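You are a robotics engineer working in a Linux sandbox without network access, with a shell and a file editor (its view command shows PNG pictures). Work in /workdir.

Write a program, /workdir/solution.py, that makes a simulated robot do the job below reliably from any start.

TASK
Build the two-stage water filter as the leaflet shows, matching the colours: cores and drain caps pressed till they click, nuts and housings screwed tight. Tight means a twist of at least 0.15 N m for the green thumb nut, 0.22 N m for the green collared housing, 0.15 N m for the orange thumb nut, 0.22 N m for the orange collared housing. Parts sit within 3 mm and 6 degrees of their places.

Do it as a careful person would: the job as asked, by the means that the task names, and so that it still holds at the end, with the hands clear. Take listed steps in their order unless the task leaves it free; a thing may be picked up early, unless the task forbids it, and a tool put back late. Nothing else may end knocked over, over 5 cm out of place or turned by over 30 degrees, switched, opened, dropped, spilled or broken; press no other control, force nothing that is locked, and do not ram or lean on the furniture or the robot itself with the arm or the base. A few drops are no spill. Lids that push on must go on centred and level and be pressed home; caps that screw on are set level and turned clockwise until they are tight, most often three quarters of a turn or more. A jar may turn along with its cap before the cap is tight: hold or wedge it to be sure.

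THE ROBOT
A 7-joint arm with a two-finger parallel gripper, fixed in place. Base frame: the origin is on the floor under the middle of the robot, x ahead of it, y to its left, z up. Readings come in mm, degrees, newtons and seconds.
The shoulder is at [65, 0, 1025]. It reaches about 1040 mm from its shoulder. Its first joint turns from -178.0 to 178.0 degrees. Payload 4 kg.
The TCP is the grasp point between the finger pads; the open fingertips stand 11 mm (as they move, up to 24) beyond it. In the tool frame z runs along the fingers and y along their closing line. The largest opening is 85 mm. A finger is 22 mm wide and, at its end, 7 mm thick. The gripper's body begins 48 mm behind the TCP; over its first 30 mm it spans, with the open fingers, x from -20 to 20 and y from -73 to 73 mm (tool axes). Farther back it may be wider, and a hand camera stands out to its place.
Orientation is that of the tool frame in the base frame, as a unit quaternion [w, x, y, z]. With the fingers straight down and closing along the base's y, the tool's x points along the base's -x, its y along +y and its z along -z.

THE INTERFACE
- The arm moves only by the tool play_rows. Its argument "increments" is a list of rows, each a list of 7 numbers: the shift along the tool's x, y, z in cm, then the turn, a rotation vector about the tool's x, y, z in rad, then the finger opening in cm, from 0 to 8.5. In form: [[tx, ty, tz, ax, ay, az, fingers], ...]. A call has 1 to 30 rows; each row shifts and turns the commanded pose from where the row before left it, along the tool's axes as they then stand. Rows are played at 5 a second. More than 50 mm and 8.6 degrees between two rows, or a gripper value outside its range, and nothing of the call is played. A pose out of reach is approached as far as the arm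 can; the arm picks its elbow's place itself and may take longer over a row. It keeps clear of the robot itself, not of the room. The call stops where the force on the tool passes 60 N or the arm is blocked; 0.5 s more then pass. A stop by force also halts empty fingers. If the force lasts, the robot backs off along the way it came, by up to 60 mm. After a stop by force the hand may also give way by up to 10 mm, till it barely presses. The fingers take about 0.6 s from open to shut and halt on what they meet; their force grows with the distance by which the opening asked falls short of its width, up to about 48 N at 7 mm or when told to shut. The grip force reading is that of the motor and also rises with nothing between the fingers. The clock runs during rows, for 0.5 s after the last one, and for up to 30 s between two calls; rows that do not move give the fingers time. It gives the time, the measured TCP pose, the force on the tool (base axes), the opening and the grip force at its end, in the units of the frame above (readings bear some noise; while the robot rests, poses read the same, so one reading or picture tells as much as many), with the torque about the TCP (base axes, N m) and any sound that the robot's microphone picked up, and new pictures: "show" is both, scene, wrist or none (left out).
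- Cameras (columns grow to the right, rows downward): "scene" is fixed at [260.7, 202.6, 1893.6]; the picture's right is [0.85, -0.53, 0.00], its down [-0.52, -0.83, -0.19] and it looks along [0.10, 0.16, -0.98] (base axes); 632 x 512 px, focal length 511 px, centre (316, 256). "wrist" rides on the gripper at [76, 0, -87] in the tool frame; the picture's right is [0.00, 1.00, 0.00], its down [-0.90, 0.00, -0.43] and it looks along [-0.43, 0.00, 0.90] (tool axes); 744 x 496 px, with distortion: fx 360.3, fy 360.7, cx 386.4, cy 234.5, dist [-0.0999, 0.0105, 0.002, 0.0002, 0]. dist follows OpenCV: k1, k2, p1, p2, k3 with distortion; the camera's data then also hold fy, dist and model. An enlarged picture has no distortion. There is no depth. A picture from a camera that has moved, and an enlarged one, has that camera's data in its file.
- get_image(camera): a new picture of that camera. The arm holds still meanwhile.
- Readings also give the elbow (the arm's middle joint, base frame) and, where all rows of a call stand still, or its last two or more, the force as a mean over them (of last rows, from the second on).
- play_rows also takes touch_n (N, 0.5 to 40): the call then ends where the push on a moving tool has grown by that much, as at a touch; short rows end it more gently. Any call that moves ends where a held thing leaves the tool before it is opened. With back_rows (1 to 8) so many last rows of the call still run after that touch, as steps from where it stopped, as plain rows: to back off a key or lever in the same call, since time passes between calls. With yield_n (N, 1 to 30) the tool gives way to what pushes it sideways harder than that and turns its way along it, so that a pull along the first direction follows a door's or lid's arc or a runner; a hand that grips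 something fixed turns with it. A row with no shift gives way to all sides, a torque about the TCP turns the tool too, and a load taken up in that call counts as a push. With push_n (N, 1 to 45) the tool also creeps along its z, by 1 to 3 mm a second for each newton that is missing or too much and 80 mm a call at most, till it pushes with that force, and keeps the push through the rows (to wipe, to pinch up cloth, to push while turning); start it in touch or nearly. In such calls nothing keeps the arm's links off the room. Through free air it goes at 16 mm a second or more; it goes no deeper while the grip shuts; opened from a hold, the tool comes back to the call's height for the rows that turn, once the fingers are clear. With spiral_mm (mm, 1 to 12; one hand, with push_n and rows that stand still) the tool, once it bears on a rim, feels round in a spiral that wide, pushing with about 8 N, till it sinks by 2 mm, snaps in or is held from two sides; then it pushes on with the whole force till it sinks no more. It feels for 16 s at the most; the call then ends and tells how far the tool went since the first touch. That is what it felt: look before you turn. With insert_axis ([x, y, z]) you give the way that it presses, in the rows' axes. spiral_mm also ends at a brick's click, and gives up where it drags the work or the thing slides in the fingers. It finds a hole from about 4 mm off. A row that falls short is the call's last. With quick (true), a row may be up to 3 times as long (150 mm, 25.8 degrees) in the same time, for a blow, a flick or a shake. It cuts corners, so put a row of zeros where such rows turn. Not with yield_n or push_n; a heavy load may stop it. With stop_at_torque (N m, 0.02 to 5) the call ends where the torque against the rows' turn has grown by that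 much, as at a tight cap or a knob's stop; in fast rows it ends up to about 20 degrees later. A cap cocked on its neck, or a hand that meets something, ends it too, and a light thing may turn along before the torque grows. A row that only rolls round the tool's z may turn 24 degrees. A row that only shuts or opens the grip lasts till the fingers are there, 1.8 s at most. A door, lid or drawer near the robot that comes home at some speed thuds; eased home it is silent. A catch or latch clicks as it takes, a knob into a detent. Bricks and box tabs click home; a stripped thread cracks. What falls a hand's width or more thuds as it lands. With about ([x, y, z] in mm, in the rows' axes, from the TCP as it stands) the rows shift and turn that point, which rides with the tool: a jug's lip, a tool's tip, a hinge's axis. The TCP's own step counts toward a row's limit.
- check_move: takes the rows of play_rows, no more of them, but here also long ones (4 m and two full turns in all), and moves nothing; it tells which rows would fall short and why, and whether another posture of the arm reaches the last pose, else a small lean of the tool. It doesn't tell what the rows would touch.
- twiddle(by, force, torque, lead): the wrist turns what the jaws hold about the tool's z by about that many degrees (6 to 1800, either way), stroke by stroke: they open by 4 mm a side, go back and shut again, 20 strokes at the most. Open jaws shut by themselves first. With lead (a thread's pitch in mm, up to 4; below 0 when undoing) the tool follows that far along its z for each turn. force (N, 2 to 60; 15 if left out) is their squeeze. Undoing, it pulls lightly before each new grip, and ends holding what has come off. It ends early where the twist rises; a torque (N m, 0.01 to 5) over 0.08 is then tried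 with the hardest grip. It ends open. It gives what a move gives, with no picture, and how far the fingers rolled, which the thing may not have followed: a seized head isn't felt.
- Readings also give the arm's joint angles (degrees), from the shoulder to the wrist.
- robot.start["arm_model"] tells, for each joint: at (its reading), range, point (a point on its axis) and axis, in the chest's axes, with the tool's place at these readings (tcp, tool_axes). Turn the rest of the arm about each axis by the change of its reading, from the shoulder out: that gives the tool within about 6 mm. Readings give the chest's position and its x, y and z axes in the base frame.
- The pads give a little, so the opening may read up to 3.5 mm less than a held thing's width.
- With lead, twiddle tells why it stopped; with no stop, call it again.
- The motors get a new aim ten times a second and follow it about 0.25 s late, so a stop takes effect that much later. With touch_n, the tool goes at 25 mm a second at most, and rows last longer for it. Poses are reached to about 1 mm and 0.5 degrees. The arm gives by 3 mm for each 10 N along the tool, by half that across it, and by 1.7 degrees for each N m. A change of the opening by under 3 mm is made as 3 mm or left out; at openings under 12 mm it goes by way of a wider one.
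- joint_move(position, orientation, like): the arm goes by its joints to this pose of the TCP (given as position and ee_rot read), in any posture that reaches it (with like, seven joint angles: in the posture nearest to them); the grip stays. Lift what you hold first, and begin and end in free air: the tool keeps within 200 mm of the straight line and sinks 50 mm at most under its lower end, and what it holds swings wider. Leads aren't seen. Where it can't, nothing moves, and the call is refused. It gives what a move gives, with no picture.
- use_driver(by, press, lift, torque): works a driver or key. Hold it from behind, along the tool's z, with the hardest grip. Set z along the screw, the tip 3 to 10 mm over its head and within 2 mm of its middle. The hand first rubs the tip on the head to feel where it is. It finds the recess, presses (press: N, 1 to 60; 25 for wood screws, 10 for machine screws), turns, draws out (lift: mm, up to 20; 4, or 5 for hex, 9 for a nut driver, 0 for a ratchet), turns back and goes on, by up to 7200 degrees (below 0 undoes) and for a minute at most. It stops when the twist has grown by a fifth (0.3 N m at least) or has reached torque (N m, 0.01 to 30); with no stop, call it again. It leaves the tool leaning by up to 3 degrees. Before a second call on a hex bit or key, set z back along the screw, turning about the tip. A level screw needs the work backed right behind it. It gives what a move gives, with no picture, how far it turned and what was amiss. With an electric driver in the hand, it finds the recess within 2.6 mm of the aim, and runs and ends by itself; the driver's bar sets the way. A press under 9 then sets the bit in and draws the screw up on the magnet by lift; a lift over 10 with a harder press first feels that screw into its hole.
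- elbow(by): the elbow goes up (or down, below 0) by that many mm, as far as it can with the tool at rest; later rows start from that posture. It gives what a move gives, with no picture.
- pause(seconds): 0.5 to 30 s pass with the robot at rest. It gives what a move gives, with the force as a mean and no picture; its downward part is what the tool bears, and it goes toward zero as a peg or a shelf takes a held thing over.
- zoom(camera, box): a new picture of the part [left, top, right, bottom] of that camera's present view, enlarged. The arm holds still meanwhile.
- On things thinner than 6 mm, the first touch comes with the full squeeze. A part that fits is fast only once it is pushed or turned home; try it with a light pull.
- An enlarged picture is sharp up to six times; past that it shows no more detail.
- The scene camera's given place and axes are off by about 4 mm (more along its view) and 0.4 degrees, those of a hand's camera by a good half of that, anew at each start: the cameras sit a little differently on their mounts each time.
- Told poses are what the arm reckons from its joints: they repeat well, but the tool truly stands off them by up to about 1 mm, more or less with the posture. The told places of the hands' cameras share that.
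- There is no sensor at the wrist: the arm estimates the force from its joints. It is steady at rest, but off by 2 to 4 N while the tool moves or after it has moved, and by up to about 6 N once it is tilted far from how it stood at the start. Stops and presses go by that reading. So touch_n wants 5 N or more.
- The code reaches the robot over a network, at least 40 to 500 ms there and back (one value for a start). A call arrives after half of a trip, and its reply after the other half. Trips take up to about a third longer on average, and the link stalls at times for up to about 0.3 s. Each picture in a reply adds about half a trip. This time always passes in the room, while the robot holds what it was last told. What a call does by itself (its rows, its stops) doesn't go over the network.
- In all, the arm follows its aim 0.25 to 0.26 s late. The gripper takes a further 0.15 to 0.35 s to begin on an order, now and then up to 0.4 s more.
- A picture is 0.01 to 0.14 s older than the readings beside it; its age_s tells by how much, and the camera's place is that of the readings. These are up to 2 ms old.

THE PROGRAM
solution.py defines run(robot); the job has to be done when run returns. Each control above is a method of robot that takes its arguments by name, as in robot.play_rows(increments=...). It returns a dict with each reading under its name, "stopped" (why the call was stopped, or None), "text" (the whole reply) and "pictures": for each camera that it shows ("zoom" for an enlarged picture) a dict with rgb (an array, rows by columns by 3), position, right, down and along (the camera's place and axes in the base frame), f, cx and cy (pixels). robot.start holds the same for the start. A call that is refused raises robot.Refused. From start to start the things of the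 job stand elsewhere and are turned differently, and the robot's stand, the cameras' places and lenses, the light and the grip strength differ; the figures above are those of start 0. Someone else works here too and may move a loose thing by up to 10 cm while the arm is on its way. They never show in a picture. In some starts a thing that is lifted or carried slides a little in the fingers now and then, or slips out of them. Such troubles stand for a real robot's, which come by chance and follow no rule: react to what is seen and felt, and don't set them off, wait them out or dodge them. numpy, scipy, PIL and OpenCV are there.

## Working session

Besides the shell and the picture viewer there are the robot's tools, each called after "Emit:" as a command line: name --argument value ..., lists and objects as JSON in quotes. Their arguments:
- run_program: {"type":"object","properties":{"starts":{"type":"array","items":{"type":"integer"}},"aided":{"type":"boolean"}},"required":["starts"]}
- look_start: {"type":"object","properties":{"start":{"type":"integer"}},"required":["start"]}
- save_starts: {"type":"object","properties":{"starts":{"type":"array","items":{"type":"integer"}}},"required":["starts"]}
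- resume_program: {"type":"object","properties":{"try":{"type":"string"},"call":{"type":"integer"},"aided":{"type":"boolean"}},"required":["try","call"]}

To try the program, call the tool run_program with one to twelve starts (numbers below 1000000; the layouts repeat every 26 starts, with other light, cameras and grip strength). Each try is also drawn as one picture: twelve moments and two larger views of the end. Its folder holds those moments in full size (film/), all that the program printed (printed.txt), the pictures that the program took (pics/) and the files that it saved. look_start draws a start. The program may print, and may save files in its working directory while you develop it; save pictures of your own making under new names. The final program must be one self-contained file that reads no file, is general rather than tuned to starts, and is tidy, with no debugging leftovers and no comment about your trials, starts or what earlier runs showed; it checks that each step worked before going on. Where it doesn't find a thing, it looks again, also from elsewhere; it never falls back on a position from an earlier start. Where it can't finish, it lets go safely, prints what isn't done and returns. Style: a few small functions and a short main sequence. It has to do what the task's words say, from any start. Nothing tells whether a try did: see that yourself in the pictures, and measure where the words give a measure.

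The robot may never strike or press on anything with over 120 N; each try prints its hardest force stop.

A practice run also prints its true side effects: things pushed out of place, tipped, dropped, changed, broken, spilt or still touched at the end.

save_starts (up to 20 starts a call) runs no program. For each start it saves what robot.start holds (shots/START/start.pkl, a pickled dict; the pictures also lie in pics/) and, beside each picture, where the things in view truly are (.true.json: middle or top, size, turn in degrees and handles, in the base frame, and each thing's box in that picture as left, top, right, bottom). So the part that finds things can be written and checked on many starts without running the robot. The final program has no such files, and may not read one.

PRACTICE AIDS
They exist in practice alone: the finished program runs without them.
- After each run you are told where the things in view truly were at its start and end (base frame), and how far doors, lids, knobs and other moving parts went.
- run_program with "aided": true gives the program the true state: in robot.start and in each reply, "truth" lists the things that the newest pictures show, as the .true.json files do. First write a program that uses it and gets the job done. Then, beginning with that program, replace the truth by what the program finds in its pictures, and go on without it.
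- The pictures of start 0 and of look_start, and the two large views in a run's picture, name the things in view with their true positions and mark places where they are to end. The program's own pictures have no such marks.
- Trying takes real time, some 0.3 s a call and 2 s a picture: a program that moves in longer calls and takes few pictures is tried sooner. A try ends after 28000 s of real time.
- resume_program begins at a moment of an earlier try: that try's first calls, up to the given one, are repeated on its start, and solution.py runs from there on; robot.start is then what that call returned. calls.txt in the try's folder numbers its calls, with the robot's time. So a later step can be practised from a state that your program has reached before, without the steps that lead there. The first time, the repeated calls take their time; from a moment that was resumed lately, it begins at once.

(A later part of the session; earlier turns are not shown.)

```bash
cd /workdir && ls && wc -l src/*.py && cat exp.py dev.py build.py L ed.py
```

```text
L
build.py
dev.py
ed.py
exp.py
expbase.py
geo.py
lib0.py
pics
runs
shots
solution.py
src
start0
tools.py
   96 src/a_base.py
   80 src/b_parts.py
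  175 src/c_vision.py
  136 src/c_wfind.py
   88 src/d_reach.py
  120 src/d_sbench.py
  128 src/e_arm.py
  102 src/f_survey.py
  115 src/g_plan.py
  145 src/h_handle.py
   80 src/i_seal.py
 1265 total
ALL=[SEAL,SEAL,*CORE.values(),*(DISC[c] for s in STAGES for c in STACKS[s]),*NUT.values(),*HOUSING.values(),CAP,CAP]
def over(arm,bench,s,kind,goal,along,opening):
    pose=pose_of(goal[:3,3]+(along+finger_reach(opening))*Z,tool_axes(0))
    g=best_placing(arm,bench,Grasp(Part(kind,goal),pose,opening,opening),goal,s)
    arm.travel(shifted(g.pose,(bench.top_of(s)-goal[2,3]-along+25)*Z),bench,opening=opening)
    return g
def run(robot):
    robot=Logged(robot)
    if STATE: arm,bench=restore(robot,STATE)
    else:
        arm,bench=Arm(robot),Bench(740)
        find_manifold(arm,bench); calibrate(arm,bench)
        survey(arm,bench,ALL); both(len(bench.loose)); save(arm,bench,'survey')
    try:
        for s in STAGES:
            if len(bench.built[s])<1: fit_seal(arm,bench,s); save(arm,bench,'seal'+s)
        for s in STAGES:
            if len(bench.built[s])>1: continue
            goal=pose_of(bench.bosses[s]-12*Z); K=CORE[s]
            g=fetch(arm,bench,K,goal,s); short=deliver(arm,bench,g,goal,s); release(arm,g)
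            bench.built[s].append(Part(K,goal))
            g=over(arm,bench,s,K,goal,15,17); on_stage(arm,K,goal)
            arm.settle(shifted(g.pose,60*Z)); arm.feel(shifted(g.pose,-2*Z))
            for f in (25,45):
                arm.sounds=[]; arm.press(f)
                if 'snap' in ''.join(arm.sounds): break
            arm.withdraw(100); on_stage(arm,K,goal); save(arm,bench,'core'+s)
        for k in range(5):
            for s in STAGES:
                if len(bench.built[s])>2+k: continue
                K=DISC[STACKS[s][k]]; goal=pose_of(bench.bosses[s]+(3+sum(DISC[c].length for c in STACKS[s][:k]))*Z)
                g=fetch(arm,bench,K,goal,s); short=deliver(arm,bench,g,goal,s); release(arm,g)
                p=on_stage(arm,K,goal); bench.built[s].append(Part(K,goal)); both(s,K.name,'short %.1f'%short,p.pose[:3,3]-goal[:3,3],'%.1f %.2f'%(p.tilt,p.score))
                save(arm,bench,f'disc{k}{s}')
    except Trouble as e: both(e)
# ---- development hooks
import time as _time, pickle as _pickle, base64 as _b64, traceback as _tb, zlib as _zlib
np.set_printoptions(suppress=True,linewidth=220,precision=1)
_n=[0]; _calls=[0]; _last={}; _quiet=[0]; _logf=open('log.txt','w')
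def log(*a): print(*a,file=_logf,flush=True)
def both(*a): print(*a); log(*a)
class Logged:
    def __init__(s,r): s._r=r; s.start=r.start; s.Refused=r.Refused
    def __getattr__(s,name):
        def call(**k):
            _calls[0]+=1
            r=getattr(s._r,name)(**k)
            _last.update(r)
            if name not in('zoom','get_image'):
                o={a:b for a,b in k.items() if a not in('increments','show','position','orientation','like')}
                st=(r['stopped'] or '').replace('the force on the tool changed by as much as was asked; the commanded pose now lies on the row\x27s line, as far along as the tool got','TOUCH')
                log('   ',_calls[0],name[:4],len(k.get('increments',[])),o or '','t',r['t'],r['position'],'F',r['wrist_force'],'gap',r['finger_gap'],r['gripper_force'],'q',np.round(r['joint angles']).astype(int),st[:260],r.get('heard',''))
                if name=='twiddle' or 'spiral_mm' in k: log('        ',r['text'].replace('\n',' | ')[:900])
            return r
        return call
def draw(view,kind,pose,img=None,col=(255,0,255)):
    img=view.rgb[:,:,::-1].copy() if img is None else img
    P,_=visible_edges(kind,pose,view.eye)
    for u,v in view.project(P[view.shows(P)]): cv2.circle(img,(int(round(u)),int(round(v))),1,col,-1)
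    return img
_fit=fit
def fit(view,kind,pose,shifts,turns=()):
    p,s=_fit(view,kind,pose,shifts,turns)
    if not np.any(view.distortion):
        _n[0]+=1
        img=draw(view,kind,p)
        cv2.putText(img,f'{_n[0]} {kind.name} {s:.2f}',(5,22),0,.7,(0,255,255),2)
        cv2.imwrite(f'fit_{_n[0]:03d}.jpg',img)
        log('      fit',_n[0],kind.name,p[:3,3],'tilt %.1f'%angle_between(p[:3,2],Z),'moved',p[:3,3]-pose[:3,3],'%.1fdeg'%angle_between(p[:3,2],pose[:3,2]),'share %.2f'%s)
    return p,s
def trace(*names):
    for name in names:
        def wrapped(*a,_f=globals()[name],_name=name,**k):
            log(' >',_name,*[getattr(x,'name',x) for x in a if isinstance(x,(Kind,str))]); t=_time.process_time()
            try: r=_f(*a,**k)
            except Trouble as e: log(' !',_name,e); raise
            g=r[1] if isinstance(r,tuple) and len(r)==2 else r
            if isinstance(g,Grasp) and g.part is not None: log(' <',_name,'merit %.1f'%g.merit,'ylr',np.array(yaw_lean_roll(g.pose)),'held',g.held.pose[:3,3],'cpu %.1f'%(_time.process_time()-t))
            elif isinstance(r,float): log(' <',_name,'%.1f'%r)
            return r
        globals()[name]=wrapped
def truth(arm,name,camera='wrist'):
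    for t in arm.robot.get_image(camera=camera).get('truth',[]):
        if name in t['name']: both('   TRUE',t['name'],t['centre'],t['tilt'],t['foot_top_z'])
def save(arm,bench,tag):
    P=lambda L:[(p.kind.name,p.pose) for p in L]
    d=dict(vars(bench),loose=P(bench.loose),built={s:P(L) for s,L in bench.built.items()})
    _pickle.dump((d,arm.mount,arm.shoulder,arm.camera_in_tool,{k:v for k,v in arm.wide.items() if k!='rgb'},_calls[0]),open(f'state_{tag}.pkl','wb'))
    log('== saved',tag,'call',_calls[0],'t',_last.get('t'))
def restore(robot,blob):
    d,mount,shoulder,cam,wide,_calls[0]=_pickle.loads(_zlib.decompress(_b64.b64decode(blob)))
    K={k.name:k for k in LOOSE}; P=lambda L:[Part(K[n],p) for n,p in L]
    bench=Bench(740); vars(bench).update(d,loose=P(d['loose']),built={s:P(L) for s,L in d['built'].items()})
    arm=Arm.__new__(Arm); arm.robot,arm.mount,arm.shoulder,arm.camera_in_tool=robot,mount,shoulder,cam
    arm.wide=dict(wide,rgb=np.zeros((496,744,3),np.uint8)); arm.sounds=[]; arm.note(robot.start); arm.opening=arm.gap
    return arm,bench
trace(*[n for n in ('find_manifold','calibrate','survey','search','approach','take','set_down','fetch','in_hand','deliver','tip_seal','pinch_seal','drop_seal','sight') if n in globals()])
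import sys,glob,zlib,base64,pickle
src=''.join(open(f).read().rstrip('\n')+'\n\n\n' for f in sorted(glob.glob('/workdir/src/*.py')))
if len(sys.argv)>1:
    src+=open('/workdir/dev.py').read()
    if len(sys.argv)>2:
        raw=open(sys.argv[2],'rb').read(); print('resume at call',pickle.loads(raw)[-1])
        src+='STATE=%r\n'%base64.b64encode(zlib.compress(raw))
    else: src+='STATE=None\n'
    src+=open(sys.argv[1]).read()
src=src.rstrip('\n')+'\n'
compile(src,'solution.py','exec'); open('/workdir/solution.py','w').write(src)
#!/bin/bash
# L run from [to]  : compact log
f=$(ls -d runs/$1*|head -1)/log.txt
sed -n "/${2:-saved survey}/,/${3:-zzzz}/p" $f | sed -E 's/ +/ /g; s/ q \[[^]]*\]//; s/; the commanded pose.*measured one//; s/ play / p/; s/F \[[^]]*\] //; s/stopped in row/row/' | cut -c1-${W:-130}
def sub(p,*pairs):
    p='/workdir/'+p; s=open(p).read()
    for a,b in zip(pairs[::2],pairs[1::2]):
        assert a in s,(p,a)
        s=s.replace(a,b)
    open(p,'w').write(s)
def cut(p,first,last,new):
    p='/workdir/'+p; s=open(p).read(); a=s.index(first); b=s.index(last,a+1) if last else len(s)
    open(p,'w').write(s[:a]+new+s[b:])
```

```bash
cd /workdir && cat src/a_base.py src/b_parts.py src/e_arm.py
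```

```text
"""Builds the two-stage water filter shown on the leaflet.

Lengths are in mm and angles in degrees. A pose is a 4x4 matrix. Every part is a solid of
revolution: its pose has its origin in the middle of its lower end and its z along its axis.
"""
import functools
import itertools
from collections import Counter
from dataclasses import dataclass, replace

import cv2
import numpy as np
from scipy import ndimage, optimize
from scipy.spatial import ConvexHull
from scipy.spatial.transform import Rotation

X, Y, Z = np.eye(3)


class Trouble(Exception):
    """A step did not work out."""


# ---------------------------------------------------------------- geometry

def unit(v):
    return v / np.maximum(np.linalg.norm(v, axis=-1, keepdims=True), 1e-9)


def wrap(angle):
    return (angle + 180) % 360 - 180


def heading(v):
    return np.degrees(np.arctan2(v[1], v[0]))


def angle_between(a, b):
    return np.degrees(np.arccos(np.clip(unit(a) @ unit(b), -1, 1)))


def turn(axis, degrees):
    return cv2.Rodrigues(unit(axis) * np.radians(degrees))[0]


def pose_of(position, axes=np.eye(3)):
    pose = np.eye(4)
    pose[:3, :3], pose[:3, 3] = axes, position
    return pose


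def carried(pose, points):
    return points @ pose[:3, :3].T + pose[:3, 3]


def shifted(pose, by):
    return pose_of(pose[:3, 3] + by, pose[:3, :3])


def swung(pose, rotation, pivot):
    return pose_of(pivot + rotation @ (pose[:3, 3] - pivot), rotation @ pose[:3, :3])


def angle_apart(a, b):
    return np.degrees(np.arccos(np.clip((np.sum(a[:3, :3] * b[:3, :3]) - 1) / 2, -1, 1)))


def between(start, goal, step):
    """Poses on the straight way from start to goal, at most a step and 8 degrees apart."""
    shift, spin = goal[:3, 3] - start[:3, 3], Rotation.from_matrix(goal[:3, :3] @ start[:3, :3].T).as_rotvec()
    count = int(max(np.linalg.norm(shift) / step, angle_apart(start, goal) / 8)) + 1
    return [pose_of(start[:3, 3] + shift * share, Rotation.from_rotvec(spin * share).as_matrix() @ start[:3, :3])
            for share in np.arange(1, count + 1) / count]


def tool_axes(yaw, lean=0.0, roll=0.0):
    """Fingers down with the camera's side towards yaw; lean swings the fingertips to that side, roll to its left."""
    return turn(Z, yaw) @ turn(X, 180 + roll) @ turn(Y, lean)


def yaw_lean_roll(pose):
    yaw, roll = heading(pose[:3, 1]) + 90, -np.degrees(np.arcsin(pose[2, 1]))
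    ahead, _, down = pose[:3, 2] @ tool_axes(yaw, 0, roll)
    return yaw, np.degrees(np.arctan2(ahead, down)), roll


def circle(count):
    angles = np.arange(count) * 2 * np.pi / count
    return np.stack([np.cos(angles), np.sin(angles), 0 * angles], axis=1)


def finger_reach(opening):
    """How far the fingertips stand beyond the TCP."""
    return np.interp(opening, [0, 11, 22, 37, 48, 58, 72, 85], [24.4, 24.4, 24.2, 22.9, 21.4, 19.4, 15.7, 10.8])


# ---------------------------------------------------------------- the parts

@dataclass(frozen=True)
class Kind:
    """A sort of part. Solids and glass are cylinders (from, to, radius) along its axis.

    bore is the radius of the hole through its first solid, and rests are the ways in which it
    can lie on a table: (tilt of its axis, height of its origin).
    """
    form: str
    colour: str
    solids: tuple
    rests: tuple
    bore: float = 0.0
    glass: tuple = ()

    @property
    def name(self):
        return f"{self.colour} {self.form}"

    @property
    def length(self):
        return max(solid[1] for solid in self.solids)

    @property
    def radius(self):
        return max(solid[2] for solid in self.solids)


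def puck(form, colour, height, radius, bore):
    return Kind(form, colour, ((0, height, radius),), ((0, 0), (90, radius - 0.5)), bore)


STAGES = ("green", "orange")
DISC = {colour: puck("disc", colour, height, 18.2, 7.0)
        for colour, height in (("white", 10), ("black", 10), ("blue", 11), ("yellow", 8))}
NUT = {colour: puck("nut", colour, 11, 14.6, 4.7) for colour in STAGES}
CAP = puck("cap", "red", 14, 10.6, 0)
SEAL = Kind("seal", "black", ((0, 4, 29.1),), ((0, 0),), 23.6)
BOSS = {colour: Kind("boss", colour, ((0, 16, 22.5),), ((0, 44),), 6.4) for colour in STAGES}
CORE = {colour: Kind("core", colour, ((0.5, 12, 5.5), (12, 15, 18.2), (15, 62, 5.7), (63, 77.5, 3.9)), ((103, 21),))
        for colour in STAGES}
HOUSING = {colour: Kind("housing", colour, ((0, 18, 28.5), (90, 98, 5.5)), ((92, 29), (0, 0)), 23.5, ((18, 90, 26),))
           for colour in STAGES}
STACKS = {"green": ("white", "black", "white", "black", "white"),
          "orange": ("yellow", "blue", "blue", "blue", "yellow")}
LOOSE = (*HOUSING.values(), *CORE.values(), *DISC.values(), *NUT.values(), CAP, SEAL)


@dataclass(eq=False)
class Part:
    kind: Kind
    pose: np.ndarray
    score: float = 1.0

    @property
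    def middle(self):
        return carried(self.pose, Z * self.kind.length / 2)

    @property
    def tilt(self):
        return angle_between(self.pose[:3, 2], Z)

    def overlaps(self, other):
        """Whether the two must be one and the same part."""
        reach = max(1.6 * self.kind.radius, self.kind.length)
        return other.kind is self.kind and np.linalg.norm(other.middle - self.middle) < reach


def centred(kind, place, level, rest, towards):
    """The pose of a part that rests on a level with the middle of its widest piece over a place."""
    low, high, _ = max(kind.solids, key=lambda solid: solid[2])
    axes = turn(Z, towards) @ turn(Y, rest[0])
    return pose_of([*(place - axes[:, 2] * (low + high) / 2)[:2], level + rest[1]], axes)


def hull_points(kind, pose, margin=0.0):
    return carried(pose, np.concatenate([circle(12) * (r + margin) + Z * height
                                         for low, high, r in kind.solids + kind.glass
                                         for height in (low - margin, high + margin)]))
# ---------------------------------------------------------------- the arm

class Arm:
    """Moves the tool to poses in the base frame and keeps the newest readings."""

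    def __init__(self, robot):
        self.robot = robot
        self.mount = np.eye(4)
        axis, pitch_axis = robot.start["arm_model"]["point"][:2]
        self.shoulder = np.add(robot.start["chest position"], [*axis[:2], pitch_axis[2]])
        self.wide = robot.start["pictures"]["wrist"]
        self.sounds = []
        self.note(robot.start)
        self.opening = self.gap
        self.camera_in_tool = np.linalg.inv(self.pose) @ View(self.wide).told

    def note(self, reply):
        w, x, y, z = reply["ee_rot"]
        self.aim = self.pose = pose_of(reply["position"], Rotation.from_quat([x, y, z, w]).as_matrix())
        self.gap = reply["finger_gap"]
        self.joints = np.array(reply["joint angles"])
        self.sounds.append(str(reply.get("heard", "")))
        return reply

    def row(self, step):
        return [*map(float, step[:3, 3] / 10), *map(float, Rotation.from_matrix(step[:3, :3]).as_rotvec()),
                float(np.clip(self.opening, 0, 85) / 10)]

    def play(self, *poses, opening=None, step=45.0, rest=0, **options):
        """Goes through the poses in straight lines. Gives why it stopped early, or None."""
        if opening is not None:
            self.opening = opening
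        aims = [self.aim]
        for pose in poses:
            aims += between(aims[-1], pose, step)
        aims += aims[-1:] * rest
        for first in range(0, len(aims) - 1, 30):
            batch = aims[first:first + 31]
            rows = [self.row(np.linalg.inv(a) @ b) for a, b in zip(batch, batch[1:])]
            stopped = self.note(self.robot.play_rows(increments=rows, show="none", **options))["stopped"]
            if stopped:
                return stopped
            self.aim = batch[-1]
        return None

    def move(self, *poses, **options):
        stopped = self.play(*poses, **options)
        if stopped:
            raise Trouble(f"the arm {stopped}")
        if np.linalg.norm(self.pose[:3, 3] - self.aim[:3, 3]) > 2.5 or angle_apart(self.pose, self.aim) > 1.2:
            self.aim = self.pose

    def settle(self, pose, within=0.5, **options):
        """Goes to a pose in free air and corrects what the arm misses it by."""
        for _ in range(4):
            self.move(pose, rest=1, step=20.0, **options)
            if np.linalg.norm(self.pose[:3, 3] - pose[:3, 3]) < within:
                return
            self.aim = pose_of((self.aim[:3, 3] + 2 * self.pose[:3, 3]) / 3, self.pose[:3, :3])

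    def feel(self, pose, force=7, step=5.0):
        """Goes towards a pose until the tool touches something. Gives whether it did."""
        stopped = self.play(pose, step=step, touch_n=force)
        if stopped and "force" not in stopped:
            raise Trouble(f"the arm {stopped}")
        return bool(stopped)

    def press(self, force, rows=8, **options):
        self.play(self.aim, rest=rows, push_n=force, **options)
        self.aim = self.pose

    def rise(self, height, step=20.0):
        self.move(shifted(self.aim, height * Z), step=step, rest=1)

    def withdraw(self, height):
        """Rises with empty fingers, past the stop that may come as they part from a thing."""
        goal = shifted(self.pose, height * Z)
        if self.play(goal, step=25.0, rest=1):
            self.move(goal, step=25.0, rest=1)
        self.aim = self.pose

    def grip(self, opening):
        self.play(self.aim, opening=opening, rest=1)

    def repose(self, pose):
        """Goes to a pose high in the air by the joints, so that the elbow ends upright."""
        x, y, z, w = map(float, Rotation.from_matrix(pose[:3, :3]).as_quat())
        try:
            self.note(self.robot.joint_move(position=pose[:3, 3].tolist(), orientation=[w, x, y, z],
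                                            like=joints_for(self.shoulder, pose).tolist()))
        except self.robot.Refused:
            self.move(*sweep(self.shoulder, self.aim, pose)[1:], rest=1)

    def travel(self, goal, bench, load=None, opening=None):
        """Rises until the way is clear, swings over to the goal and comes down on it."""
        points = hand_points(max(self.opening, opening or 0))
        if load:
            points = np.concatenate([points, hull_points(load.kind, load.pose)])
        blocks = bench.blocks() + [block(bench.middle, 0, 2000, 2000, bench.table)]
        for height, upright in itertools.product(bench.table + np.arange(40, 480, 20), (False, True)):
            first, last = (shifted(pose, Z * max(0, height - pose[2, 3])) for pose in (self.aim, goal))
            way = sweep(self.shoulder, first, last, upright)
            if all(in_reach(self.shoulder, pose, 10) for pose in way[1:-1]) and all(
                    distances(carried(pose, points), blocks).min() > 20 for pose in way):
                self.move(first, *way, last, goal, rest=1, opening=opening)
                return
        raise Trouble("there is no clear way for the arm")

    def look(self):
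        return View(self.robot.get_image(camera="wrist")["pictures"]["wrist"], self.mount, (self.pose, self.gap))

    def look_at(self, points):
        """An enlarged hand-camera picture that holds these points."""
        told = self.pose @ self.camera_in_tool
        lens = View({**self.wide, "position": told[:3, 3], "right": told[:3, 0], "down": told[:3, 1],
                     "along": told[:3, 2]}, self.mount)
        pixels = lens.project(points)
        half = lens.size / 2 * np.clip((np.ptp(pixels, axis=0) * 1.06 / lens.size).max(), 1 / 6, 0.9)
        middle = np.clip((pixels.min(axis=0) + pixels.max(axis=0)) / 2, half, lens.size - half)
        box = [int(v) for v in (*(middle - half), *(middle + half))]
        return View(self.robot.zoom(camera="wrist", box=box)["pictures"]["zoom"], self.mount, (self.pose, self.gap))

    def measure(self, part, shifts, turns=()):
        """The part as an enlarged picture shows it near where it is expected."""
        view = self.look_at(hull_points(part.kind, part.pose, 4 + 2 * np.abs(shifts).max()))
        return Part(part.kind, *fit(view, part.kind, part.pose, shifts, turns))
```

```bash
cd /workdir && cat src/g_plan.py src/h_handle.py src/i_seal.py
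```

```text
# ---------------------------------------------------------------- choosing grasps

HOVER, AMPLE_ROOM = 70, 6
# Where the fingers may take a part, best first: a height on its axis, and how far the fingertips go past that.
STANDING_HOLDS = {"seal": [(-1.5, 0)], "core": [(38, 0)], "housing": [(62, 0)], "disc": [(1.5, 0), (5, 0)],
                  "nut": [(1.5, 0), (5, 0)], "cap": [(4, 0), (8, 0)]}
LYING_HOLDS = {"core": [(38, 6.5), (46, 5), (31, 5), (55, 4), (30, 3)], "housing": [(50, 14), (62, 9), (40, 9), (72, 6)],
               "disc": [(4, 8)], "nut": [(5, 8)], "cap": [(8, 6)]}


@dataclass
class Grasp:
    part: Part
    pose: np.ndarray
    width: float
    opening: float
    strain: float = 0.0
    merit: float = -100.0

    @property
    def held(self):
        """The part in the tool's frame."""
        return Part(self.part.kind, np.linalg.inv(self.pose) @ self.part.pose)


def ways_to_take(part):
    """Orientations of the tool that close across a part's axis: the part turned to match, the axes and their strain."""
    if part.tilt < 45:
        for yaw, lean in itertools.product(range(0, 360, 10), (0, 6, -6, 12, -12, 18, 24, 30)):
            yield part, tool_axes(yaw, lean), abs(lean) / 2
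        return
    for roll, flip, lean in itertools.product((0, 12, -12, 24, -24), (0, 180), range(-60, 61, 6)):
        rolled = turn(part.pose[:3, 2], roll)
        axes = rolled @ tool_axes(heading(part.pose[:3, 2]) + flip, lean)
        strain = (lean / 40) ** 2 + (min(angle_between(axes[:, 2], -part.pose[:3, 2]), 90) / 40) ** 2 - 2.5 + abs(roll) / 6
        yield Part(part.kind, swung(part.pose, rolled, part.middle)), axes, strain


def grasps(part, table):
    holds = (STANDING_HOLDS if part.tilt < 45 else LYING_HOLDS)[part.kind.form]
    for turned, axes, strain in ways_to_take(part):
        for (rank, (along, past)), spare in itertools.product(enumerate(holds), (11, 6)):
            width = next(2 * r for low, high, r in part.kind.solids + part.kind.glass if low <= max(along, 0) <= high)
            point, droop = carried(part.pose, along * Z), 11 * abs(axes[2, 0]) + (width / 2 + 10) * abs(axes[2, 1])
            if part.tilt < 45:
                point = point + droop * Z + 12 * axes[:, 2] * [1, 1, 0]
            past = min(past, (point[2] - droop - table - 1.5) / -axes[2, 2])
            if past > 2 or part.tilt < 45:
                yield Grasp(turned, pose_of(point - axes[:, 2] * (finger_reach(width) - past), axes), width,
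                            width + spare, strain + 1.5 * rank + (11 - spare) / 2)


def best_of(arm, options, room_for):
    """The grasp with the most room for the least strain. Its merit is below 0 if none will do."""
    rated = []
    for grasp in options:
        yaw = yaw_lean_roll(grasp.pose)[0] - heading(grasp.pose[:3, 3] - arm.shoulder)
        rated.append((1 + (grasp.strain + abs(wrap(yaw)) / 60 + angle_apart(arm.pose, grasp.pose) / 45) / 15, grasp))
    best = Grasp(None, None, 0, 0)
    for burden, grasp in sorted(rated, key=lambda rating: rating[0]):
        if AMPLE_ROOM / burden <= best.merit:
            break
        room = min(room_for(grasp), AMPLE_ROOM)
        best = max(best, replace(grasp, merit=min(room, room / burden)), key=lambda grasp: grasp.merit)
    return best


def room_for_hand(arm, bench, grasp, without):
    """How many mm the open hand has to spare in a grasp."""
    if not (in_reach(arm.shoulder, grasp.pose) and in_reach(arm.shoulder, shifted(grasp.pose, HOVER * Z), 8)):
        return -100
    hand = hand_points(grasp.opening)
    points, body = carried(grasp.pose, hand), hand[:, 2] < -40
    return min((distances(points, bench.blocks(without)) - 0.5 - 5 * body).min(), points[body, 2].min() - bench.table - 8)


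def best_placing(arm, bench, grasp, goal, stage=None):
    """The same grasp with its part at a goal, turned about the vertical as suits the hand best."""
    there = Part(grasp.part.kind, goal)
    pose = goal @ np.linalg.inv(grasp.held.pose)
    options = [replace(grasp, part=Part(there.kind, swung(goal, spin, there.middle)), pose=swung(pose, spin, there.middle))
               for spin in (turn(Z, angle) for angle in range(0, 360, 10)) if pose[2, 2] < -0.1]
    return best_of(arm, options, lambda placing: room_for_hand(arm, bench, placing, stage))


def better_place(arm, bench, grasp, goal, stage):
    """A placing on free table from which a part can be taken straight to its goal."""
    spots = bench.free_spots(arm.shoulder)
    for spot, towards in itertools.product(spots, (90, -90, 60, -60, 120, -120)):
        spin = turn(Z, heading(spot - arm.shoulder) + towards - heading(grasp.part.pose[:3, 2]))
        part = Part(grasp.part.kind, swung(grasp.part.pose, spin, grasp.part.middle))
        part.pose[:2, 3] += (spot - part.middle)[:2]
        placing = replace(grasp, part=part, pose=part.pose @ np.linalg.inv(grasp.held.pose))
        if room_for_hand(arm, bench, placing, None) > 3 and best_grasp(arm, bench, part, goal, stage).merit > 3:
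            return placing
    raise Trouble(f"there is no free place to turn the {grasp.part.kind.name} round")


def best_grasp(arm, bench, part, goal=None, stage=None):
    """The best grasp of a loose part; with a goal, one that also has room there."""
    placings = {}

    def room_for(grasp):
        room = room_for_hand(arm, bench, grasp, part)
        if goal is None or room < 0:
            return room
        hold = tuple(np.round(grasp.held.pose[:3, 2:] * [20, 0.1]).ravel())
        if hold not in placings:
            placing = best_placing(arm, bench, grasp, goal, stage)
            placings[hold] = room_for_hand(arm, bench, placing, stage) if placing.part else -100
        return min(room, placings[hold])

    return best_of(arm, grasps(part, bench.table), room_for)


# ---------------------------------------------------------------- taking and placing

FELT_SQUEEZE = 3.5


def viewpoint(arm, bench, grasp):
    """A pose near a grasp from which the hand camera looks steeply down on its part."""
    yaw, lean, roll = yaw_lean_roll(grasp.pose)
    for distance, view_lean in itertools.product((90, 130, 190), (np.clip(lean, 0, 40), lean / 2, lean)):
        axes = tool_axes(yaw, view_lean, roll)
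        for away in (-axes[:, 2], Z):
            pose = pose_of(grasp.part.middle + (distance + grasp.part.kind.length / 3) * away, axes)
            if room_for_hand(arm, bench, replace(grasp, pose=pose, opening=85), None) > 8:
                return pose
    return shifted(grasp.pose, 2 * HOVER * Z)


def sight(arm, bench, part):
    """Looks at a part from close by and brings its pose up to date. Gives None if it is no longer there."""
    bench.observe(Chart(arm.look(), np.array([*part.middle[:2], bench.table + 5])))
    near = [other for other in bench.loose if other.kind is part.kind and np.linalg.norm(other.middle - part.middle) < 30]
    if not near:
        return None
    part = near[0]
    axis = part.pose[:3, 2]
    seen = arm.measure(part, [2 * X, 2 * Y, 0.4 * Z], [3 * Z, np.cross(axis, Z)] if part.tilt > 45 else [])
    if seen.score < 0.6:
        bench.loose.remove(part)
        return None
    part.pose = seen.pose
    return part


def plan_grasp(arm, bench, part, goal, stage):
    """A grasp that serves at the goal too; failing that, and with less merit, one that only lifts the part."""
    grasp = best_grasp(arm, bench, part, goal, stage)
    if grasp.merit < 1.5:
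        grasp = best_grasp(arm, bench, part)
        grasp.merit = min(grasp.merit, grasp.merit / 4)
    return grasp


def approach(arm, bench, kind, goal=None, stage=None):
    """Hovers over the part of a kind that is easiest to take. Gives the part and its grasp."""
    for _ in range(5):
        if not any(part.kind is kind for part in bench.loose):
            search(arm, bench, kind)
        part, grasp = max(((part, plan_grasp(arm, bench, part, goal, stage)) for part in bench.loose if part.kind is kind),
                          key=lambda option: option[1].merit)
        if grasp.part is None:
            raise Trouble(f"the {kind.name} is out of reach")
        arm.travel(viewpoint(arm, bench, grasp), bench, opening=85)
        part = sight(arm, bench, part)
        if part:
            grasp = plan_grasp(arm, bench, part, goal, stage)
            if grasp.merit < -1:
                raise Trouble(f"the fingers have no room at the {kind.name}")
            return part, grasp
    raise Trouble(f"the {kind.name} is not where it was seen")


def come_down(arm, bench, grasp):
    """Brings the open fingers round a part."""
    above = shifted(grasp.pose, 45 * Z)
    if angle_apart(arm.aim, above) > 15 or np.linalg.norm((arm.aim - above)[:2, 3]) > 12:
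        arm.travel(above, bench, opening=grasp.opening)
    arm.settle(above, opening=grasp.opening)
    if arm.feel(grasp.pose, force=8) and arm.pose[2, 3] > grasp.pose[2, 3] + 2:
        raise Trouble(f"the fingers met something at the {grasp.part.kind.name}")


def take(arm, bench, part, grasp):
    come_down(arm, bench, grasp)
    arm.grip(grasp.width - FELT_SQUEEZE if part.kind is DISC["white"] else 0)
    if abs(arm.gap - grasp.width + 1) > 4.5:
        raise Trouble(f"the fingers missed the {part.kind.name}")
    bench.loose.remove(part)
    grasp.pose = arm.pose
    arm.rise(25, step=10)


def release(arm, grasp):
    arm.grip(grasp.opening)
    arm.withdraw(HOVER)


def set_down(arm, bench, grasp, placing):
    arm.travel(shifted(placing.pose, 20 * Z), bench, grasp.held)
    arm.feel(shifted(placing.pose, -2 * Z), force=6, step=3)
    bench.loose.append(placing.part)
    release(arm, grasp)


def fetch(arm, bench, kind, goal, stage):
    """Takes a part so that it can be brought to its goal; one that lies awkwardly is first laid better."""
    for _ in range(3):
        part, grasp = approach(arm, bench, kind, goal, stage)
        take(arm, bench, part, grasp)
        if best_placing(arm, bench, grasp, goal, stage).merit > 0:
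            return grasp
        set_down(arm, bench, grasp, better_place(arm, bench, grasp, goal, stage))
    raise Trouble(f"the {kind.name} cannot be held as its place needs")


def in_hand(arm, grasp):
    """The grasp as it is now, for the part may have slid in the fingers."""
    x, y, z = arm.pose[:3, :3].T
    expected = Part(grasp.part.kind, arm.pose @ grasp.held.pose)
    for slide in (1, 3):
        seen = arm.measure(expected, [2 * slide * x, 0.5 * y, 1.5 * slide * z],
                           [3 * slide * y, 0.7 * np.cross(y, expected.pose[:3, 2])])
        if seen.score > 0.7:
            return replace(grasp, part=seen, pose=arm.pose)
    raise Trouble(f"the {expected.kind.name} cannot be made out in the fingers")


def aligned(grasp, goal):
    """The tool pose that brings a held part to a goal with the least turning."""
    axis, origin = grasp.part.pose[:3, 2], grasp.part.pose[:3, 3]
    turned = swung(grasp.pose, turn(np.cross(axis, goal[:3, 2]), angle_between(axis, goal[:3, 2])), origin)
    return shifted(turned, goal[:3, 3] - origin)


def deliver(arm, bench, grasp, goal, stage):
    """Lowers a held part onto its stage until it bears. Gives how far it ends above its goal."""
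    lift = bench.top_of(stage) - goal[2, 3]
    for _ in range(3):
        placing = best_placing(arm, bench, grasp, goal, stage)
        if placing.merit < 0:
            raise Trouble(f"the hand has no room to place the {grasp.part.kind.name}")
        arm.travel(shifted(placing.pose, (lift + 20) * Z), bench, grasp.held)
        grasp = in_hand(arm, grasp)
        if grasp.part.tilt < 8:
            break
    pose = aligned(grasp, goal)
    arm.settle(shifted(pose, (lift + 5) * Z), within=0.4)
    arm.feel(shifted(pose, -1.5 * Z))
    return arm.pose[2, 3] - pose[2, 3]


def on_stage(arm, kind, goal, give=2.0):
    """The part as it sits at or near its goal."""
    return arm.measure(Part(kind, goal), [X, Y, give * Z], [give * X, give * Y])


# ---------------------------------------------------------------- seals

PINCH_RADIUS, PINCH_OPENING = 25, 20


def tip_seal(arm, bench, grasp):
    """Lays one side of a seal on top of its peg, where its wall can be pinched. Gives the seal as it then lies."""
    come_down(arm, bench, grasp)
    arm.grip(grasp.width - 6)
    low = grasp.pose[:3, 1]
    pivot = grasp.part.pose[:3, 3] + PINCH_RADIUS * low
    way = [shifted(swung(arm.aim, turn(np.cross(Z, low), angle), pivot), shift * low)
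           for angle, shift in ((3.5, 0), (7, 1.5), (7, 4.5))]
    if arm.play(*way):
        arm.play(way[-1])
    release(arm, grasp)
    expected = Part(SEAL, shifted(swung(grasp.part.pose, turn(np.cross(Z, low), 6), pivot), 3.5 * low - 2 * Z))
    return arm.measure(expected, [1.5 * X, 1.5 * Y, Z], [4 * X, 4 * Y])


def pinch_seal(arm, bench, seal, side):
    """Takes a seal by its wall on one side."""
    yaw = min((heading(side) + 90, heading(side) - 90), key=lambda yaw: abs(wrap(yaw - yaw_lean_roll(arm.pose)[0])))
    wall = seal.pose[:3, 3] + PINCH_RADIUS * side
    pose = pose_of(wall + finger_reach(PINCH_OPENING) * Z, tool_axes(yaw))
    arm.settle(shifted(pose, 15 * Z), opening=PINCH_OPENING)
    arm.feel(shifted(pose, -8 * Z), force=6, step=2)
    arm.grip(0)
    if not 5 < arm.gap < 11:
        raise Trouble("the fingers missed the seal's wall")
    level = pose_of(arm.pose[:3, 3] - finger_reach(arm.gap) * Z - PINCH_RADIUS * side)
    grasp = Grasp(Part(SEAL, level), arm.pose, arm.gap, PINCH_OPENING)
    arm.rise(25, step=8)
    return grasp


def drop_seal(arm, bench, grasp, stage):
    """Hooks the seal's far side over the boss and lets go of its near side, so that it falls round the boss."""
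    top = bench.bosses[stage]
    placing = best_placing(arm, bench, grasp, pose_of(top), stage)
    arm.travel(shifted(placing.pose, 25 * Z), bench, grasp.held)
    x, y, z = arm.pose[:3, :3].T
    seal = arm.measure(Part(SEAL, arm.pose @ grasp.held.pose), [2 * x, 0.7 * y, 1.5 * z], [5 * x, 3 * y, ])
    if seal.score < 0.6:
        raise Trouble("the seal cannot be made out in the fingers")
    far = unit((seal.middle - arm.pose[:3, 3]) * [1, 1, 0])
    pose = aligned(replace(grasp, part=seal, pose=arm.pose), pose_of(top + 0.7 * far, turn(np.cross(Z, far), 6)))
    arm.settle(shifted(pose, 6 * Z), within=0.4)
    arm.feel(shifted(pose, -5 * Z), force=6, step=2)
    arm.move(shifted(arm.aim, Z - 0.7 * far), rest=1)
    release(arm, replace(grasp, opening=16))


def press_seal(arm, bench, stage):
    """Pushes a seal down its boss with a fingertip on either side. Gives the seal as it then sits."""
    seat = pose_of(bench.bosses[stage] - BOSS[stage].length * Z)
    pose = pose_of(seat[:3, 3] + (SEAL.length + finger_reach(50)) * Z, tool_axes(yaw_lean_roll(arm.pose)[0]))
    arm.settle(shifted(pose, 22 * Z), opening=50)
    arm.feel(pose, step=3)
    for force in (12, 25, 42):
        if arm.pose[2, 3] > pose[2, 3] + 0.8:
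            arm.press(force)
    arm.withdraw(HOVER)
    arm.grip(85)
    return on_stage(arm, SEAL, seat, 3)


def fit_seal(arm, bench, stage):
    for _ in range(5):
        part, grasp = approach(arm, bench, SEAL)
        seal = tip_seal(arm, bench, grasp)
        if seal.tilt > 4:
            break
    bench.loose.remove(part)
    grasp = pinch_seal(arm, bench, seal, unit(-seal.pose[:3, 2] * [1, 1, 0]))
    drop_seal(arm, bench, grasp, stage)
    seal = press_seal(arm, bench, stage)
    bench.built[stage].append(seal)
```

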